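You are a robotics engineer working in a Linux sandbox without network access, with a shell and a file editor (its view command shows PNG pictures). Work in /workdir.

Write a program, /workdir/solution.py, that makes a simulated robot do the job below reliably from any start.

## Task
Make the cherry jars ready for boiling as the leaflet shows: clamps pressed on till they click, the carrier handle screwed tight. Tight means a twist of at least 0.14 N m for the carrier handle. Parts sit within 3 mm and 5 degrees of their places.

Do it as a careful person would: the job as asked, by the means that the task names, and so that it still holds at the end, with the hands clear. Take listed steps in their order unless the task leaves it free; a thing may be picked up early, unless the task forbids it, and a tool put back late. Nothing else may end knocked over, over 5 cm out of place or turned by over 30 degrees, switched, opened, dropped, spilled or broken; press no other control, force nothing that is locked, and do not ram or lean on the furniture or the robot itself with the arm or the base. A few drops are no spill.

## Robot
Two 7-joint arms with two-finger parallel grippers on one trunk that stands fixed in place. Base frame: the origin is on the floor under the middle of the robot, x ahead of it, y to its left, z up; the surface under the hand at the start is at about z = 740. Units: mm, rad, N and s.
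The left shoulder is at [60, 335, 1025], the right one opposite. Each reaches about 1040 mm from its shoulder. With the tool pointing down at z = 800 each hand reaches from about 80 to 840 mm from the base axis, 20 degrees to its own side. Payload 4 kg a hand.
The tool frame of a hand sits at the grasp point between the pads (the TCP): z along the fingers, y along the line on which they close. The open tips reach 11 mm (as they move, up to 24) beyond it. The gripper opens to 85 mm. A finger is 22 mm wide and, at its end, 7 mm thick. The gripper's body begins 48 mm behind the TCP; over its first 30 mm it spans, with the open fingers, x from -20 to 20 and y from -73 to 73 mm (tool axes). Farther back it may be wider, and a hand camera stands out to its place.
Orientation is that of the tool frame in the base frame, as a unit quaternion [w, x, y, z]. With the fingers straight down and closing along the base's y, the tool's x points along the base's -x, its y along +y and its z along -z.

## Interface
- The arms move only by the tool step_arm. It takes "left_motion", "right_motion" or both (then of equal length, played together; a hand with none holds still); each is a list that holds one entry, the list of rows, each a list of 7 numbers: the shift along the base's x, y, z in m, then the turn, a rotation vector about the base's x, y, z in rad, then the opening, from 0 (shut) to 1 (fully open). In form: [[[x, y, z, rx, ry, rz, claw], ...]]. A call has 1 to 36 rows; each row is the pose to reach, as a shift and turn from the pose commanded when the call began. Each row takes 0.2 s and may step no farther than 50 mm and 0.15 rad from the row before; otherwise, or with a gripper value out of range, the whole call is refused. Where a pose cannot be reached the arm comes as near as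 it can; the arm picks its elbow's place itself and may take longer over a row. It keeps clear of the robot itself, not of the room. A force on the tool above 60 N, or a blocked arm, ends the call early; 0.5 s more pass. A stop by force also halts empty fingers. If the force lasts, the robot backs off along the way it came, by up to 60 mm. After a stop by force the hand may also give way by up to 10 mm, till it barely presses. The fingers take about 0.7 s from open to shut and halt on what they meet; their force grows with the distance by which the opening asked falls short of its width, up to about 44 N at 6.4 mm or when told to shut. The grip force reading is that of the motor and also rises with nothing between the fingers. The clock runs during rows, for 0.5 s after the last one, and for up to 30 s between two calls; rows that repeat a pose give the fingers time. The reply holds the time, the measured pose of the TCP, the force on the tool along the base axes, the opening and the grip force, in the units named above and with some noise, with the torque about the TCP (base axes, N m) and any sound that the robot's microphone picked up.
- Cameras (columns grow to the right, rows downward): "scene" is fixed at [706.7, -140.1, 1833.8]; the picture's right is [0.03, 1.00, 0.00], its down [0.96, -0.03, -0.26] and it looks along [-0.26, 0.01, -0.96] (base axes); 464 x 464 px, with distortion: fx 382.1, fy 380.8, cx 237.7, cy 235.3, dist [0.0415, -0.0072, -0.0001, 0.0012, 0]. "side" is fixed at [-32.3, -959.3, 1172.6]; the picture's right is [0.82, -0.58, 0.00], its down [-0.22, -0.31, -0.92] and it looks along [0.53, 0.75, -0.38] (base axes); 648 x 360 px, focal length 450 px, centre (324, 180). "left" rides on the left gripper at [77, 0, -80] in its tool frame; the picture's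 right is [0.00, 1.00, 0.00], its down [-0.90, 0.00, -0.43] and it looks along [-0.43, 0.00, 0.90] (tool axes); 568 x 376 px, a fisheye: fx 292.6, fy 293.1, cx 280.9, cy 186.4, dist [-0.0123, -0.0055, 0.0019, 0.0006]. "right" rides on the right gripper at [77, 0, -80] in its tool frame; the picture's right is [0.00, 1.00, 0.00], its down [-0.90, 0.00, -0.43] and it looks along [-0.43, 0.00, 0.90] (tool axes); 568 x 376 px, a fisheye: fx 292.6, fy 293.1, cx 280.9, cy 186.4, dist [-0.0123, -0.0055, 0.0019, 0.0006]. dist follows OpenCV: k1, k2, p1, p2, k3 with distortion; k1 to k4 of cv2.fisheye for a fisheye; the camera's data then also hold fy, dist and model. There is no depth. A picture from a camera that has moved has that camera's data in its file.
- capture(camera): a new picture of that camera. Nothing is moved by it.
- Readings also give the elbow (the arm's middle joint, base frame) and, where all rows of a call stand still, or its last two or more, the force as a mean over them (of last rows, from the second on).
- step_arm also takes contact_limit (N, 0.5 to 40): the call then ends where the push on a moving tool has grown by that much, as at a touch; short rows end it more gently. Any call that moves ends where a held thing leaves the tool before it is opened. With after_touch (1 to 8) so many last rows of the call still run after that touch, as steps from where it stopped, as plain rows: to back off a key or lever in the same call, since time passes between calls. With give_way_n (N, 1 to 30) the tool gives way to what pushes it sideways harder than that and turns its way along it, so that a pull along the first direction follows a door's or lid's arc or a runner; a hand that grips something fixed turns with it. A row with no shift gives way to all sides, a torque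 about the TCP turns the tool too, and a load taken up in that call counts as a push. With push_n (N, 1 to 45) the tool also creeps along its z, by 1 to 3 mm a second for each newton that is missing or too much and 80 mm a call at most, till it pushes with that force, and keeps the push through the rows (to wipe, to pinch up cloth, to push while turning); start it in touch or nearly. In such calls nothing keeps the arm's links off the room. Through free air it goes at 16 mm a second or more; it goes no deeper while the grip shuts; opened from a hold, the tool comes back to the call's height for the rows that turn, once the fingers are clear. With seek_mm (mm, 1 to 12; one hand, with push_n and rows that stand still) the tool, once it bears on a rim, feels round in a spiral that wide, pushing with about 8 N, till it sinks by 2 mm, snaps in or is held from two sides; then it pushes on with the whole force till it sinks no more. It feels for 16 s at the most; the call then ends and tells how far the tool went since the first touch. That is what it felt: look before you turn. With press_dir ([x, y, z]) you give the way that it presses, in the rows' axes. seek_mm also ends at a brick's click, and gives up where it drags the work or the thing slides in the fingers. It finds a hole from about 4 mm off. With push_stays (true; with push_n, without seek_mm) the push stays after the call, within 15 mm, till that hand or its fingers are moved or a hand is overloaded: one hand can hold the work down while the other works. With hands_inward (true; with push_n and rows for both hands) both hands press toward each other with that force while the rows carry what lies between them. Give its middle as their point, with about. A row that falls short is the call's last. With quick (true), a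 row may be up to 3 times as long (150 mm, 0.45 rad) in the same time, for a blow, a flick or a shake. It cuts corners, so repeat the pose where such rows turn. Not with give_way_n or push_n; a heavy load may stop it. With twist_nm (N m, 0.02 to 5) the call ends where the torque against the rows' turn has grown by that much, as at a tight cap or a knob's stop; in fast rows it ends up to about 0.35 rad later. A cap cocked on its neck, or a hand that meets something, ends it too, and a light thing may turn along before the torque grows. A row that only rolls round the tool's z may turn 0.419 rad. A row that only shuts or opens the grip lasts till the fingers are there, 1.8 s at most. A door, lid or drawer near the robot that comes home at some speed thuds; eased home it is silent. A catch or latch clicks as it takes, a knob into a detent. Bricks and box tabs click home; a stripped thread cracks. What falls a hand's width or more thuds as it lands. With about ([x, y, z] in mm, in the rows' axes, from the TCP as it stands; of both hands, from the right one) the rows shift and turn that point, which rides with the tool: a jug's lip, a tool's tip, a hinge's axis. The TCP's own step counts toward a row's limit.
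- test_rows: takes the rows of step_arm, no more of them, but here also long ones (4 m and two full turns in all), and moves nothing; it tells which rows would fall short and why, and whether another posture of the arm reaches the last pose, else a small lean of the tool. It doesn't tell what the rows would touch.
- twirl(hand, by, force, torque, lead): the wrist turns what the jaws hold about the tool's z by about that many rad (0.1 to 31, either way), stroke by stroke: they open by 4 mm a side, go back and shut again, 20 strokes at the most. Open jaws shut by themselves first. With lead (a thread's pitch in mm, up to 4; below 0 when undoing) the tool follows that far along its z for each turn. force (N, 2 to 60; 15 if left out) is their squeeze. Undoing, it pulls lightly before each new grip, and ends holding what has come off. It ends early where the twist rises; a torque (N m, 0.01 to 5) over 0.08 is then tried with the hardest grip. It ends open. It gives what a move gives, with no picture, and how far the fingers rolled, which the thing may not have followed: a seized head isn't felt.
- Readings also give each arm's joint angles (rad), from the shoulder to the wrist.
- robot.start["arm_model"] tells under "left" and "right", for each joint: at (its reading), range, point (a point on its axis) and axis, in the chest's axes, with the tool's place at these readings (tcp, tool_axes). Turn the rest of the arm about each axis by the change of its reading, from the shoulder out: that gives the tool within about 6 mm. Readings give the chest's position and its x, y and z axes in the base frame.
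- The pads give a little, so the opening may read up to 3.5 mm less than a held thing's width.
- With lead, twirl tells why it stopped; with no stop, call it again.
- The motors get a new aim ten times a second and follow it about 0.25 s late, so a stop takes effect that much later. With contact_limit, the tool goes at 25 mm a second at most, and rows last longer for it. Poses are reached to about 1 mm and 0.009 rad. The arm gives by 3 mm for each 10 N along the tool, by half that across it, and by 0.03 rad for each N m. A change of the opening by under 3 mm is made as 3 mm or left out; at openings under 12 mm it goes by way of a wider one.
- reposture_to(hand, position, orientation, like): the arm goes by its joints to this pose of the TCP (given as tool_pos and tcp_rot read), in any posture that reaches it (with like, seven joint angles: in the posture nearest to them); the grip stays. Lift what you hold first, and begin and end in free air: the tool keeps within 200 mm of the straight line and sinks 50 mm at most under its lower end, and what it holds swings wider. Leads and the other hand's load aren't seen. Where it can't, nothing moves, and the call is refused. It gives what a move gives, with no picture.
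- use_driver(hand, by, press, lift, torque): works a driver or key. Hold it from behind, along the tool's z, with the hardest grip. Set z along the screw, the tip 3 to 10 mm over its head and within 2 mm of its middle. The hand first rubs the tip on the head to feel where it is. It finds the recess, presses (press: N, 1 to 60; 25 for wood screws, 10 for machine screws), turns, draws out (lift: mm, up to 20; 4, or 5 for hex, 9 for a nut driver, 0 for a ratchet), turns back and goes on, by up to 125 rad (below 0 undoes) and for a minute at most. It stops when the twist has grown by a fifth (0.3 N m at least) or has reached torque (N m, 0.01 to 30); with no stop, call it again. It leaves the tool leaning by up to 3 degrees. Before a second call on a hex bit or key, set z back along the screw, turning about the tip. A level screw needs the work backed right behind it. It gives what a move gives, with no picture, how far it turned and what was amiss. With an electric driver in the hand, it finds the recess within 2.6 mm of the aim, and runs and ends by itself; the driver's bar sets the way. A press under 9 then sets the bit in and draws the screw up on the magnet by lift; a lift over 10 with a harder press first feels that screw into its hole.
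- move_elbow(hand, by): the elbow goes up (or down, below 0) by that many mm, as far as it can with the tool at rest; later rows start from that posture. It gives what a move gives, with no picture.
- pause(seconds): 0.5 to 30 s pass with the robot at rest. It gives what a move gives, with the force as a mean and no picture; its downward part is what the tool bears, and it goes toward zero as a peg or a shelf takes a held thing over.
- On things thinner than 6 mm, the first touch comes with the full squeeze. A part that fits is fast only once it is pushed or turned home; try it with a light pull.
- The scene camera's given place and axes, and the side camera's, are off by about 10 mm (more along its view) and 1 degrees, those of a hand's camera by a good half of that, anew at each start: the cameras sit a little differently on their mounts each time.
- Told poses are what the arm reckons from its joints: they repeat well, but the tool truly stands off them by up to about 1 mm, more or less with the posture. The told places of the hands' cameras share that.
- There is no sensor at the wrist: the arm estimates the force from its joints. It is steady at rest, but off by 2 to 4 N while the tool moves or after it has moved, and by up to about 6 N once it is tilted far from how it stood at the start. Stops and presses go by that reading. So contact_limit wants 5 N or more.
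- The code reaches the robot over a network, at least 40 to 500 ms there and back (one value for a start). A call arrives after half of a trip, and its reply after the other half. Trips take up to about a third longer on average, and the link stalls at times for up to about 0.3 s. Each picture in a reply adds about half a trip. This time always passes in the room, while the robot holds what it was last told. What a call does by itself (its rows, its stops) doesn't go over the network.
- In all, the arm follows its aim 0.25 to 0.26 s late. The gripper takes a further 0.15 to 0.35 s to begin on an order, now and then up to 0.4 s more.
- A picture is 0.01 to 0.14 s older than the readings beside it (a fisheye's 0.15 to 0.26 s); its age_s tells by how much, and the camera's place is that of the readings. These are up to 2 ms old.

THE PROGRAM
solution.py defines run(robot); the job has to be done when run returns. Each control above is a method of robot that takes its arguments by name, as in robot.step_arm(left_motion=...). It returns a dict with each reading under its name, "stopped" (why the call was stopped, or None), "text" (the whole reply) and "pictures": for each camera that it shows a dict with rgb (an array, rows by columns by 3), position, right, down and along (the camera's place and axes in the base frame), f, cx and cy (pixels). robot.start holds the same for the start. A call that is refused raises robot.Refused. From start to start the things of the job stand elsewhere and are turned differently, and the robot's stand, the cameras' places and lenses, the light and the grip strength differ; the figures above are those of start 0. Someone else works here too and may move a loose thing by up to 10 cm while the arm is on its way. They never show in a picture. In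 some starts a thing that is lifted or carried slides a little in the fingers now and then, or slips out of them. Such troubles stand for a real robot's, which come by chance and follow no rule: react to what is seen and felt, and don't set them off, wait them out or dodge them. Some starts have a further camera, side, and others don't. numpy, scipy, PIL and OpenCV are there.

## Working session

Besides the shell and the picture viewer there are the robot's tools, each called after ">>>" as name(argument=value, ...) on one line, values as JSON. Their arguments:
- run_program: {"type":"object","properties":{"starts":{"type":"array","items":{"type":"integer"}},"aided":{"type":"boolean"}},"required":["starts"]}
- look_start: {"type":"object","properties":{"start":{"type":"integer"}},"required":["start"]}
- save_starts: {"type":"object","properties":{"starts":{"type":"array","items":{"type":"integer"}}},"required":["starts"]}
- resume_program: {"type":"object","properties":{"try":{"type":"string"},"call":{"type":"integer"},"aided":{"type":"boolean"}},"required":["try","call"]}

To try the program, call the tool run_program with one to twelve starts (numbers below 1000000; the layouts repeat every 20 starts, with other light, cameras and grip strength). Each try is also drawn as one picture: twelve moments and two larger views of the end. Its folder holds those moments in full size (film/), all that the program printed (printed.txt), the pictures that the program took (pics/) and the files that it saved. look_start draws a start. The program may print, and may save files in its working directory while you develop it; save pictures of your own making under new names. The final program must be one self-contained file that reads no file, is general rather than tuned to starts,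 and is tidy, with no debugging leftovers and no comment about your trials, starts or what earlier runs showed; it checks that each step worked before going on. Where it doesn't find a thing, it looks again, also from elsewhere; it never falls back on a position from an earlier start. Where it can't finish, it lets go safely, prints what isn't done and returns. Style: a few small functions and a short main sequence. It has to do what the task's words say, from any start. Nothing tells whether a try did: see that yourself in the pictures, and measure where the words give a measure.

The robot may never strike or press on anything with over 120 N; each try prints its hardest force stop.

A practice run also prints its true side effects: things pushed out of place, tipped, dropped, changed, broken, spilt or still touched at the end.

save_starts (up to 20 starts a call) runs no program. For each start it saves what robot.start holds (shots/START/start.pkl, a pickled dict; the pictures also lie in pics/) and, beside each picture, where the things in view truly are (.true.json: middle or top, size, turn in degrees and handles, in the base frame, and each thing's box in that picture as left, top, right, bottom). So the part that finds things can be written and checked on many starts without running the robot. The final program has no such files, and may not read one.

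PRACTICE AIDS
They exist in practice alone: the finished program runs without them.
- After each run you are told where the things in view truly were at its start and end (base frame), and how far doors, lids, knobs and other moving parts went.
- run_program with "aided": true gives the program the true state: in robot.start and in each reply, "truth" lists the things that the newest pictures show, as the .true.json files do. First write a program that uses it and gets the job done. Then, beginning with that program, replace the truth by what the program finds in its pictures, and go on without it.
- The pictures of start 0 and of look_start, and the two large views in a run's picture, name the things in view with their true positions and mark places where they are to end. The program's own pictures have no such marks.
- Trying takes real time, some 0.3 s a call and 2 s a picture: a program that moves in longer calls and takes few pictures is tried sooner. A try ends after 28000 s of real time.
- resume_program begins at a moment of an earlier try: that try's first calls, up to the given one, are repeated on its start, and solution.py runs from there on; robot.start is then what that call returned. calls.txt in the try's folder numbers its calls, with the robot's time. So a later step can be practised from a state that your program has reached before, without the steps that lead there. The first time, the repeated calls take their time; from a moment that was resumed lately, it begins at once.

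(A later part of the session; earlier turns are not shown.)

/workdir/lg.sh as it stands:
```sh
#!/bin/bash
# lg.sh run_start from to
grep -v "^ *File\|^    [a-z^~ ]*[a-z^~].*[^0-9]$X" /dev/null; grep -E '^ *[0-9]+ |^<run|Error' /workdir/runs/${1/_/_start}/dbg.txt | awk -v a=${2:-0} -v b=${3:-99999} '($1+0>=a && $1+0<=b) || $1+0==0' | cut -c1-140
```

```bash
cd /workdir; ls; ./lg.sh 025_75 | tail -80
```

```text
__pycache__
base.py
build.sh
cal0.py
calall.py
colstat.py
data.py
datarun.py
debug.py
dev.py
dr.py
dv.py
ed.py
fix006.npy
lg.sh
lib0.py
main.py
mont.py
mounts.pkl
mounts2.pkl
o1
o2
pics
runs
shots
show.py
solution.py
src
src_017
src_018b
src_020
src_021
src_023
st.py
start0
t1.py
t10.py
t11.py
t12.py
t13.py
t14.py
t15.py
t16.py
t17.py
t18.py
t19.py
t2.py
t20.py
t21.py
t22.py
t23.py
t24.py
t25.py
t26.py
t27.py
t28.py
t29.py
t3.py
t30.py
t31.py
t32.py
t33.py
t34.py
t35.py
t36.py
t4.py
t5.py
t6.py
t7.py
t8.py
t9.py
v
x_drop.py
x_ring.py
zoom.py
 571   v85 look clamp (380.2 237.0 747.0 y-122 t90) m0.62 d [-0.   0.3  0. ] [-0.  -0.   0.5]
 575   -> True (355.3 196.1 765.9 y-121 t45) w22.1
 575 set_down left seat(517.7 -100.0 740.0 y-30 t0)
 576    ! left (354.6 196.8 904.2 y-121 t45) w0.0 [ 0. -1.  1.] row 4 (left hand): the held thing left the tool
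 576 SETBACK the left hand was stopped in row 4 (left hand): the held thing left the tool; the commanded pose is now the measured one
 576 let_go
 579 find_again clamp(379.3 237.4 747.0 y-122 t90) 
 589 SETBACK the clamp is not near where it was
 589 survey   
 606    unwind left [ 43.  35.  11.  61. -15.  79.  58.]
 613    unwound [-21.  10. -24. 133.   6.  39.  83.]
 634    clamp (367.8 144.7 740.0 y117 t0)
 648 SETBACK the clamp is not near where it was
 648 let_go
 653 find_again clamp(379.3 237.4 747.0 y-122 t90) 
 662 SETBACK the clamp is not near where it was
 662 survey   
 681    unwind left [ 30.  36. -15.  61.   1.  78.  48.]
 687    unwound [-20.  10. -22. 133.   6.  39.  83.]
 707    clamp (371.4 144.6 740.0 y116 t0)
 724   v108,109 tri clamp (372.6 148.5 740.0 y116 t0) m0.34
 724 install clamp(372.6 148.5 740.0 y116 t0) seat(463.7 -277.3 818.0 y-159 t0)
 724 take left clamp(372.6 148.5 740.0 y116 t0)  
 744   v110 look clamp (364.2 141.9 740.0 y116 t0) m0.36 d [-8.4 -6.6  0. ] [0.  0.  0.2]
 744   -> False (372.1 148.1 839.1 y-154 t0) w39.2
 744 take left clamp(364.2 141.9 740.0 y116 t0)  
 748   v111 look clamp (363.8 141.7 740.0 y117 t0) m0.38 d [-0.4 -0.2  0. ] [0.  0.  0.6]
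 750   v112 look clamp (363.3 141.5 740.0 y116 t0) m0.32 d [-0.5 -0.2  0. ] [ 0.   0.  -0.5]
 754 SETBACK the fingers did not close on the clamp
 754 let_go
 756 find_again clamp(363.3 141.5 740.0 y116 t0) 
 756 survey   
 769    unwind left [ 29.  36. -17.  61.   3.  77.  48.]
 776    unwound [-19.  10. -22. 133.   6.  39.  83.]
 794    clamp (372.3 141.8 740.0 y117 t0)
 800   v121,122 tri clamp (371.9 141.7 740.0 y116 t0) m0.32
 800 install clamp(371.9 141.7 740.0 y116 t0) seat(463.7 -277.3 818.0 y-159 t0)
 800 take left clamp(371.9 141.7 740.0 y-64 t0)  
 820   v123 look clamp (374.8 145.8 740.0 y-64 t0) m0.40 d [2.8 4.1 0. ] [0.  0.  0.1]
 821   v124 look clamp (375.4 146.4 740.0 y-64 t0) m0.37 d [0.6 0.6 0. ] [ 0.   0.  -0.1]
 825 SETBACK the fingers did not close on the clamp
 825 let_go
 827 find_again clamp(375.4 146.4 740.0 y-64 t0) 
 844 SETBACK the clamp is not near where it was
 844 survey   
 860    unwind left [ 42.  35.  10.  61. -15.  79.  58.]
 867    unwound [-21.  10. -23. 133.   6.  38.  83.]
 888    clamp (372.5 142.6 740.0 y116 t0)
 904   v135,136 tri clamp (369.0 140.8 740.0 y117 t0) m0.35
 904 install clamp(369.0 140.8 740.0 y117 t0) seat(463.7 -277.3 818.0 y-159 t0)
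 904 take left clamp(369.0 140.8 740.0 y117 t0)  
 912   v137 look clamp (365.0 140.3 740.0 y117 t0) m0.38 d [-4.  -0.5  0. ] [ 0.   0.  -0.2]
 913   v138 look clamp (363.5 140.9 740.0 y116 t0) m0.33 d [-1.5  0.5  0. ] [ 0.   0.  -0.1]
 917 SETBACK the fingers did not close on the clamp
 917 let_go
 920 find_again clamp(363.5 140.9 740.0 y116 t0) 
 927 SETBACK the clamp is not near where it was
 927 survey   
 944    unwind left [ 46.  35.  18.  62. -19.  80.  61.]
 951    unwound [-21.   9. -23. 133.   6.  38.  83.]
 973    clamp (371.5 144.6 740.0 y116 t0)
 987 SETBACK the clamp is not near where it was
 987 let_go
 996 find_again clamp(363.5 140.9 740.0 y116 t0) 
 996 survey   
1011    unwind left [ 27.  37. -21.  61.   5.  77.  46.]
1018    unwound [-20.  10. -23. 133.   6.  39.  83.]
1038    clamp (372.5 142.3 740.0 y116 t0)
1052 SETBACK the clamp is not near where it was
1052 let_go
1061 find_again clamp(363.5 140.9 740.0 y116 t0) 
1068 SETBACK the clamp is not near where it was
1068 survey   
1090    unwind left [ 27.  37. -21.  61.   5.  78.  46.]
1096    unwound [-21.  10. -24. 133.   6.  39.  83.]
1119    clamp (371.1 144.5 740.0 y116 t0)
1137 SETBACK the clamp is not near where it was
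1137 SETBACK nothing helped with the clamp
1137 let_go
1145 cpu 185.431799187
```

```bash
cd /workdir; cat src/a_geo.py src/b_arm.py src/c_view.py
```

```text
"""Get three cherry jars ready for the boiler, in the leaflet's order.

Jars into the carrier's cups, then rings, lids and clamps onto the jars, then
the handle onto the carrier's stud and the thermometer into the handle.
Poses are 4 x 4 matrices in the base frame; lengths are mm, angles degrees.
"""
from contextlib import suppress
from dataclasses import dataclass, field, replace

import cv2
import numpy as np
from numpy.linalg import inv, norm
from scipy.optimize import least_squares
from scipy.spatial.transform import Rotation

TABLE = 740.0


class Setback(Exception):
    """A step did not work out."""


class Stuck(Setback):
    """An arm's joints are at their end."""


class Lost(Setback):
    """A part is not where it was."""


# ---------------------------------------------------------------- geometry

def shift(x=0.0, y=0.0, z=0.0):
    """The pose (or poses, for arrays) of a plain shift."""
    xyz = np.stack(np.broadcast_arrays(x, y, z), -1)
    out = np.tile(np.eye(4), xyz.shape[:-1] + (1, 1))
    out[..., :3, 3] = xyz
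    return out


def turn(axis, degrees):
    """The pose (or poses, for an array) of a turn about 'x', 'y' or 'z'."""
    angle = np.radians(degrees)
    i, j = {"x": (1, 2), "y": (2, 0), "z": (0, 1)}[axis]
    out = np.tile(np.eye(4), angle.shape + (1, 1))
    out[..., i, i] = out[..., j, j] = np.cos(angle)
    out[..., j, i], out[..., i, j] = np.sin(angle), -np.sin(angle)
    return out


def nudge(six):
    """The pose (or poses) of a shift and a rotation vector, given as six numbers."""
    out = shift(*six.T[:3])
    out[..., :3, :3] = Rotation.from_rotvec(six[..., 3:], degrees=True).as_matrix()
    return out


def every(first, second):
    """All products of two sets of poses."""
    return (first.reshape(-1, 1, 4, 4) @ second.reshape(1, -1, 4, 4)).reshape(-1, 4, 4)


def apply(pose, points):
    return np.asarray(points, float) @ pose[..., :3, :3].swapaxes(-1, -2) + pose[..., None, :3, 3]


def gap(a, b):
    """The level distance between two poses."""
    return norm(a[..., :2, 3] - b[..., :2, 3], axis=-1)


def heading(vector):
    return np.degrees(np.arctan2(vector[..., 1], vector[..., 0]))


def wrap(degrees):
    return (degrees + 180) % 360 - 180


def pointing(yaw, lean=0.0):
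    """A tool pointing down, its camera behind it as seen along yaw, leaning to the camera's side."""
    return turn("z", yaw) @ turn("y", 180 - np.asarray(lean))


# -------------------------------------------------------------------- arms

UPPER_ARM, FOREARM, WRIST_TO_TCP = 420.8, 314.3, 310.0
MOST_BEND = 108.0
RESTS = {"left": (315, 330, 885), "right": (300, -540, 930)}
ROW_UNITS = np.repeat([0.001, np.pi / 180], 3)
FULL_OPENING = 85.0
CAMERA = shift(77, 0, -80)


def tip_reach(width):
    """How far the finger tips stand beyond the TCP at this opening."""
    return np.sqrt(57.0 ** 2 - (width / 2 - 6.3) ** 2) - 33.0


def finger_blocks(width):
    """The corners of the blocks that make up the fingers at this opening, in the tool's frame."""
    tip, half = tip_reach(width), width / 2
    sizes = [(11.5, (half - 0.5, half + 8), (tip - 40, tip)), (11, (half, half + 16), (tip - 40, tip - 9)),
             (18, (0.8 * half, half + 26), (-70, tip - 40)), (38, (0, 40), (-70, -62))]
    return np.array([[(a, side * b, c) for a in (-x, x) for b in ys for c in zs]
                     for x, ys, zs in sizes for side in (1, -1)])


def hand_balls(width):
    """The hand at this opening as balls, in the tool's frame: their centres and their radii."""
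    tip, half = tip_reach(width), width / 2
    finger = [(x, half + 4, tip - 4, 4) for x in (-7, 0, 7)] + [(x, half + 8, tip - 18, 8) for x in (-4, 4)]
    finger += [(0, half + 10, tip - 36, 13), (0, half + 10, tip - 60, 20)]
    finger += [(0, 42 + 0.27 * width, -38 - 0.3 * width, 10), (0, 55 + 0.08 * width, -64 - 0.27 * width, 11)]
    body = [(0, 0, -95, 42), (0, 0, -130, 42), (0, 0, -170, 44), (0, 0, -230, 52), (0, 0, -310, 62)]
    body += [(81, 0, -95, 22), (-40, 0, -100, 24)] + [(62, y, -155, 19) for y in (-33, -11, 11, 33)]
    balls = np.vstack([finger, np.array(finger) * [1, -1, 1, 1], body])
    return balls[:, :3], balls[:, 3]


def motion(start, end):
    """The shift and the rotation vector that lead from one pose to the other."""
    spin = Rotation.from_matrix(end[:3, :3] @ start[:3, :3].T).as_rotvec(degrees=True)
    return np.concatenate([end[:3, 3] - start[:3, 3], spin])


def level_range(height):
    """How near to the shoulder and how far from it the wrist may be, at this height over it."""
    upright_arm = 58 + np.sqrt(np.maximum(FOREARM ** 2 - (UPPER_ARM - 4 - height) ** 2, 0))
    folded, stretched = (np.sqrt(np.maximum(span ** 2 - height ** 2, 0)) for span in (260, 729))
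    return np.maximum(upright_arm, folded), stretched


class Arm:
    def __init__(self, robot, side):
        self.robot, self.side = robot, side
        self.sign = 1 if side == "left" else -1
        self.shoulder = np.array([60.0, 335.0 * self.sign, 1025.0])
        self.rest = shift(*RESTS[side]) @ pointing(90 * self.sign)
        self.mount, self.aligned, self.load = np.eye(4), False, None
        self.opening, self.sounds = FULL_OPENING, []
        self.blocked = []       # grasps on the way to which the hand met something
        self.note(robot.start)

    def note(self, reply):
        """Take over the readings of a reply."""
        w, x, y, z = reply[self.side + "_tcp_rot"]
        self.pose = shift(*reply[self.side + "_tool_pos"])
        self.pose[:3, :3] = Rotation.from_quat([x, y, z, w]).as_matrix()
        self.width = reply[self.side + "_width"]
        self.joints = np.degrees(reply[self.side + "_joint angles"])
        self.elbow = np.array(reply[self.side + "_elbow"])
        self.sounds += [line for line in reply["text"].splitlines() if "heard" in line]
        self.aim, self.stopped = self.pose, reply.get("stopped") or ""
        self.fell_short = "out of reach" in reply["text"]

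    def call(self, control, **arguments):
        try:
            self.note(control(**arguments))
        except self.robot.Refused as refusal:
            raise Setback(f"a call was refused ({refusal})") from refusal

    def wrist(self, poses):
        """The wrist's place, from the shoulder."""
        return poses[..., :3, 3] - WRIST_TO_TCP * poses[..., :3, 2] - self.shoulder

    def posture(self, poses):
        """Span from shoulder to wrist, and the wrist's swing, bend and roll, with the elbow up."""
        wrist = self.wrist(poses)
        span = norm(wrist, axis=-1)
        fold = (span ** 2 + FOREARM ** 2 - UPPER_ARM ** 2) / (2 * span * FOREARM)
        slope = np.arcsin(wrist[..., 2] / span) - np.arccos(np.clip(fold, -1, 1))
        forearm = turn("z", heading(wrist)) @ turn("y", 90 - np.degrees(slope))
        tool = forearm[..., :3, :3].swapaxes(-1, -2) @ poses[..., :3, :3]
        bend = np.degrees(np.arccos(np.clip(tool[..., 2, 2], -1, 1)))
        roll = np.degrees(np.arctan2(-tool[..., 2, 1], -tool[..., 2, 0])) % 360
        return span, heading(tool[..., 2]), bend, roll

    def strain(self, poses):
        """How awkward these poses are for the arm; infinite where it should not go."""
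        span, swing, bend, roll = self.posture(poses)
        wrist = self.wrist(poses)
        level, (nearest, farthest) = norm(wrist[..., :2], axis=-1), level_range(wrist[..., 2])
        x, y, _ = np.moveaxis(wrist + self.shoulder, -1, 0)
        parked = shift(*RESTS["right" if self.side == "left" else "left"])
        own_side = (gap(shift(x, y), parked) > 240) & (gap(poses, parked) > 150) & (x > 210) & (y < 380)
        fine = (own_side & (level > nearest + 4) & (level < farthest - 4) & (abs(swing) < 115)
                & (bend > 11) & (bend < MOST_BEND - 1) & (abs(roll - 180) < 155))
        cost = np.maximum(span - 670, 0) / 50 + np.maximum(abs(roll - 180) - 125, 0) / 30
        return np.where(fine, cost + np.maximum(32 - bend, 0) / 8, np.inf)

    def eased(self, place, yaw, pitch, bank):
        """The tool's pose, leaning less and moved level as far as the arm's joints call for."""
        share = np.linspace(1, 0, 21)
        tools = shift(*place) @ turn("z", yaw) @ turn("y", share * pitch) @ turn("x", share * bank) @ pointing(0)
        tool = tools[np.argmax(self.posture(tools)[2] < MOST_BEND)]
        wrist = self.wrist(tool)
        level = norm(wrist[:2])
        return shift(*wrist[:2] * (np.clip(level, *level_range(wrist[2])) / level - 1)) @ tool

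    def path(self, goals, step):
        """Poses a step apart through the goals; the wrist rolls the way that its joint allows."""
        start, roll = self.aim, 180 - self.sign * self.joints[6]
        for goal in goals:
            first, last = (Rotation.from_matrix((p @ pointing(0))[:3, :3]).as_euler("ZYX", degrees=True)
                           for p in (start, goal))
            angles = wrap(last - first)
            if abs(angles).max() > 5 or gap(start, goal) > 40:
                end_roll = self.posture(goal)[3]
                needed = end_roll - roll + wrap(heading(self.wrist(goal)) - heading(self.wrist(start)))
                angles[0], roll = needed + wrap(angles[0] - needed), end_roll
            way = goal[:3, 3] - start[:3, 3]
            count = int(np.ceil(max(norm(way) / step, norm(angles) / 7.5, 1e-3)))
            for part in np.arange(1, count + 1) / count:
                yield self.eased(start[:3, 3] + part * way, *(first + part * angles))
            start = goal

    def rows(self, goals, step):
        """The path, filled in where it goes too far for one row."""
        out = [self.aim]
        for pose in self.path(goals, step):
            last, way, pivot = out[-1], motion(out[-1], pose), shift(*out[-1][:3, 3])
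            count = int(max(norm(way[:3]) / 48, norm(way[3:]) / 8.3)) + 1
            out += [pivot @ nudge(way * (i + 1) / count) @ inv(pivot) @ last for i in range(count)]
        return out[1:]

    def play(self, poses, **options):
        """Send the poses as rows; returns whether the arm met something, if the options let it."""
        rows = [[*motion(self.aim, pose) * ROW_UNITS, self.opening / FULL_OPENING] for pose in poses]
        self.call(self.robot.step_arm, **{self.side + "_motion": [np.array(rows).tolist()]}, **options)
        miss = self.pose[:3, 3] - poses[-1][:3, 3]
        if "left the tool" in self.stopped or self.stopped and not options:
            raise Setback(f"the {self.side} hand was {self.stopped}")
        if self.fell_short and norm(miss) > 3:
            raise Stuck(f"the {self.side} arm did not get there")
        if not self.stopped:
            self.aim = shift(*0.3 * miss * (norm(miss) < 2.5)) @ poses[-1]
        return bool(self.stopped)

    def move(self, *goals, opening=None, step=42.0, **options):
        """Go through the goals and come to rest; returns whether the arm met something."""
        self.opening = self.opening if opening is None else opening
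        poses = self.rows(goals, step) if goals else [self.aim]
        poses += poses[-1:]
        return any(self.play(poses[i:i + 36], **options) for i in range(0, len(poses) - 1, 35))

    def lift(self, by, **options):
        return self.move(shift(z=by) @ self.aim, **options)

    def raise_elbow(self):
        """Keep the elbow over the arm's line, away from the wall and from the trunk."""
        wrist = self.wrist(self.pose)
        aside = (self.elbow - self.shoulder) @ [-wrist[1], wrist[0], 0] / np.hypot(*wrist[:2])
        if abs(aside) > (30 if self.elbow[1] > 345 else 80):
            self.call(self.robot.move_elbow, hand=self.side, by=150)

    def raised(self, goal, height):
        """The tool's pose and the goal, each raised to at least this height."""
        return [shift(z=max(height - pose[2, 3], 0)) @ pose for pose in (self.aim, goal)]

    def unwind(self, goal, height):
        """Go up over the height, across joint by joint into the usual posture, and down to the goal."""
        up, across = self.raised(goal, height + 50)
        with suppress(Stuck):
            self.move(up)
        *_, pose = self.path([across], 1000)
        _, _, bend, roll = self.posture(pose)
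        like = [-self.sign * heading(self.wrist(pose)), 35, 0, 95, 0, bend, self.sign * (180 - roll)]
        quaternion = np.roll(Rotation.from_matrix(pose[:3, :3]).as_quat(), 1)
        self.call(self.robot.reposture_to, hand=self.side, position=pose[:3, 3].tolist(),
                  orientation=quaternion.tolist(), like=np.radians(like).tolist())
        self.move(goal)

    def travel(self, goal, height, opening=None):
        """Go up to the height, across and down to the goal, minding the posture on the way."""
        self.opening = self.opening if opening is None else opening
        poses, stretch = self.rows(self.raised(goal, height), 42), 4 if self.side == "left" else 18
        with suppress(Stuck):
            for i in range(0, len(poses), stretch):
                self.raise_elbow()
                self.play(poses[i:i + stretch])
            if self.joints[1] > 0 and abs(self.joints[4]) < 150:
                return self.move(goal)
        self.unwind(goal, height)

    def park(self, height):
        """Go to rest; the left arm joint by joint if it can, which keeps its elbow off the wall."""
        if self.side == "left":
            with suppress(Setback):
                return self.unwind(self.rest, height)
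        self.travel(self.rest, height)


# ---------------------------------------------------------------- pictures

def ramp(values, low, high):
    return np.clip((values - low) / (high - low), 0, 1)


def colours(rgb):
    """How well each pixel fits each named look, judged against the counter's wood."""
    logs = np.log(cv2.GaussianBlur(rgb, (0, 0), 0.8) + 8)
    red, green, blue = np.moveaxis(logs, -1, 0)
    woody = (red - blue > 0.25) & (abs(red - green - 0.22) < 0.17) & (green > blue + 0.1) & (green > 4.3)
    usual = np.median(logs[woody], axis=0) if woody.sum() > 2000 else np.float32([5.2, 5.0, 4.7])
    red, green, blue = np.moveaxis(logs - usual, -1, 0)
    cool, pale = green - red, blue - green
    clipped = (rgb[..., 0] > 248) & (rgb[..., 2] < 225)
    cool[clipped] = np.minimum(cool[clipped], 0)
    wood = ramp(np.hypot(cool, pale), 0.18, 0.1) * ramp(green, -1.0, -0.7)
    grey = ramp(pale, 0.1, 0.2) * ramp(abs(cool - 0.2), 0.22, 0.12)
    lines = [cv2.morphologyEx(image, cv2.MORPH_TOPHAT, np.ones((7, 7))) for image in (0.5 * blue, cool + pale)]
    dark = ramp(green, -0.35, -0.65)
    reddish = np.maximum(ramp(cool, -0.13, -0.25), 0.7 * grey * ramp(cool, 0.24, 0.18))
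    return {"wood": wood, "other": 1 - wood, "grey": grey, "dark": dark, "red": reddish,
            "cherry": np.maximum(reddish, 0.8 * np.maximum(dark, grey)),
            "pit": ramp(cv2.morphologyEx(green, cv2.MORPH_BLACKHAT, np.ones((41, 41))), 0.3, 0.55),
            "green": np.maximum(ramp(cool, 0.22, 0.3), 0.8 * grey * ramp(green, -0.1, 0.1)),
            "glint": cv2.dilate(ramp(np.maximum(*lines), 0.05, 0.12), np.ones((3, 3)))}


def edge_field(rgb):
    """The edges' strength and doubled direction per pixel, each edge scaled to its own contrast."""
    smooth = cv2.GaussianBlur(np.sqrt(rgb / rgb.mean()), (0, 0), 0.9)
    dx, dy = cv2.Scharr(smooth, -1, 1, 0) / 32, cv2.Scharr(smooth, -1, 0, 1) / 32
    peak = cv2.blur(cv2.dilate((dx * dx + dy * dy).sum(-1), np.ones((3, 3))), (3, 3))
    return np.dstack([(dx * dx - dy * dy).sum(-1), (2 * dx * dy).sum(-1)]) / (peak[..., None] + 0.012 ** 2)


def read(image, u, v):
    """The image's values at these tables of columns and rows."""
    return np.concatenate([cv2.remap(image, u[i:i + 30000], v[i:i + 30000], cv2.INTER_LINEAR)
                           for i in range(0, len(u), 30000)])


class View:
    """A picture from a hand's camera, with the fingers blanked out unless they are asked for."""

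    def __init__(self, arm, fingers=False):
        self.lens = arm.robot.capture(camera=arm.side)["pictures"][arm.side]
        self.arm, self.tool = arm, arm.pose
        self.told = arm.pose @ CAMERA
        self.told[:3, :3] = np.column_stack([self.lens[axis] for axis in ("right", "down", "along")])
        rgb = self.lens["rgb"].astype(np.float32)
        clear = self.unhidden(rgb.shape[:2], [] if fingers else finger_blocks(arm.width))
        self.colours = {name: fit * clear for name, fit in colours(rgb).items()}
        sharp = edge_field(rgb) * clear[..., None]
        self.edges = [sharp] + [cv2.GaussianBlur(sharp, (0, 0), blur) * (1 + blur / 2) for blur in (1.2, 3)]

    @property
    def eye(self):
        return (self.told @ self.arm.mount)[:3, 3]

    def pixels(self, poses, points):
        """Columns and rows of the points, for each pose."""
        precision = np.float32 if poses.ndim > 2 else float
        relative = (inv(self.told @ self.arm.mount) @ poses).astype(precision)
        points = np.column_stack([points, np.ones(len(points))]).astype(precision).T
        x, y, z = (relative[..., axis, :] @ points for axis in range(3))
        off = np.sqrt(x * x + y * y) + 1e-6
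        angle = np.arctan2(off, z)
        scale = angle * np.polyval(np.float32([*self.lens["dist"][::-1], 1]), angle * angle) / off
        return x * scale * self.lens["f"] + self.lens["cx"], y * scale * self.lens["fy"] + self.lens["cy"]

    def unhidden(self, size, blocks):
        """1 inside the lens' circle, except on these blocks of the hand."""
        mask = np.zeros(size, np.float32)
        cv2.circle(mask, (round(self.lens["cx"]), round(self.lens["cy"])), round(1.02 * self.lens["f"]), 1, -1)
        for corners in blocks:
            outline = np.column_stack(self.pixels(self.tool, corners))
            cv2.fillConvexPoly(mask, cv2.convexHull(outline.round().astype(np.int32)), 0)
        return mask

    def share(self, colour, poses, points):
        """For each pose, the share of the points that have this look."""
        return read(self.colours[colour], *self.pixels(poses.reshape(-1, 4, 4), points)).mean(-1)

    def match(self, outline, poses, softness=0):
        """For each pose, how well the outline's strokes lie along the edges, from 0 to 1."""
        (u, v), (u2, v2) = self.pixels(poses, outline.mean(1)), self.pixels(poses, outline[:, 1])
        du, dv, field = u2 - u, v2 - v, read(self.edges[softness], u, v)
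        along = field[..., 0] * (dv * dv - du * du) - field[..., 1] * 2 * du * dv
        return (along / (du * du + dv * dv + 1e-9)).mean(-1)


def fit(sights, guess, spread, pivot, marks=(), doubt=0.01):
    """The pose near the guess that best suits these pairs of a view and an outline, and its match.

    The spread is the leeway in shifts along and turns about the pivot's axes.
    """
    spread, dice = np.array(spread, float), np.random.default_rng(0)
    mean, scatter, held = np.zeros(6), np.eye(6), inv(pivot) @ guess
    for softness in (2, 2, 1, 1, 1, 0, 0, 0, 0):
        tries = dice.multivariate_normal(mean, scatter, 70 * np.count_nonzero(spread)) * (spread > 0)
        poses = pivot @ nudge(tries * spread) @ held
        merit = np.mean([view.match(outline, poses, softness) + sum(view.share(c, poses, at) for c, at in marks)
                         for view, outline in sights], axis=0)
        best = tries[np.argsort(doubt * (tries ** 2).sum(1) - merit)[:len(tries) // 14]]
        mean, scatter = best.mean(0), 0.15 * scatter + 1.2 * np.cov(best.T)
    pose = pivot @ nudge(mean * spread) @ held
    return pose, np.mean([view.match(outline, pose[None]) for view, outline in sights])


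def strokes(*lines, length=3.0):
    """Polylines, cut into short strokes: the form in which outlines are matched."""
    out = []
    for line in lines:
        line = np.array(line, float)
        for a, b in zip(line, line[1:]):
            ends = np.linspace(a, b, max(round(norm(b - a) / length), 1) + 1)
            out += zip(ends, ends[1:])
    return np.array(out)


def arc(radius, z, start=0, end=360, count=None):
    """Points on a level circle about the z axis."""
    angle = np.radians(np.linspace(start, end, count or max(round(radius * (end - start) / 200), 8) + 1))
    return np.column_stack([radius * np.cos(angle), radius * np.sin(angle), np.full(len(angle), z)])


def spots(radius, z, count):
    return arc(radius, z, count=count + 1)[1:]
```

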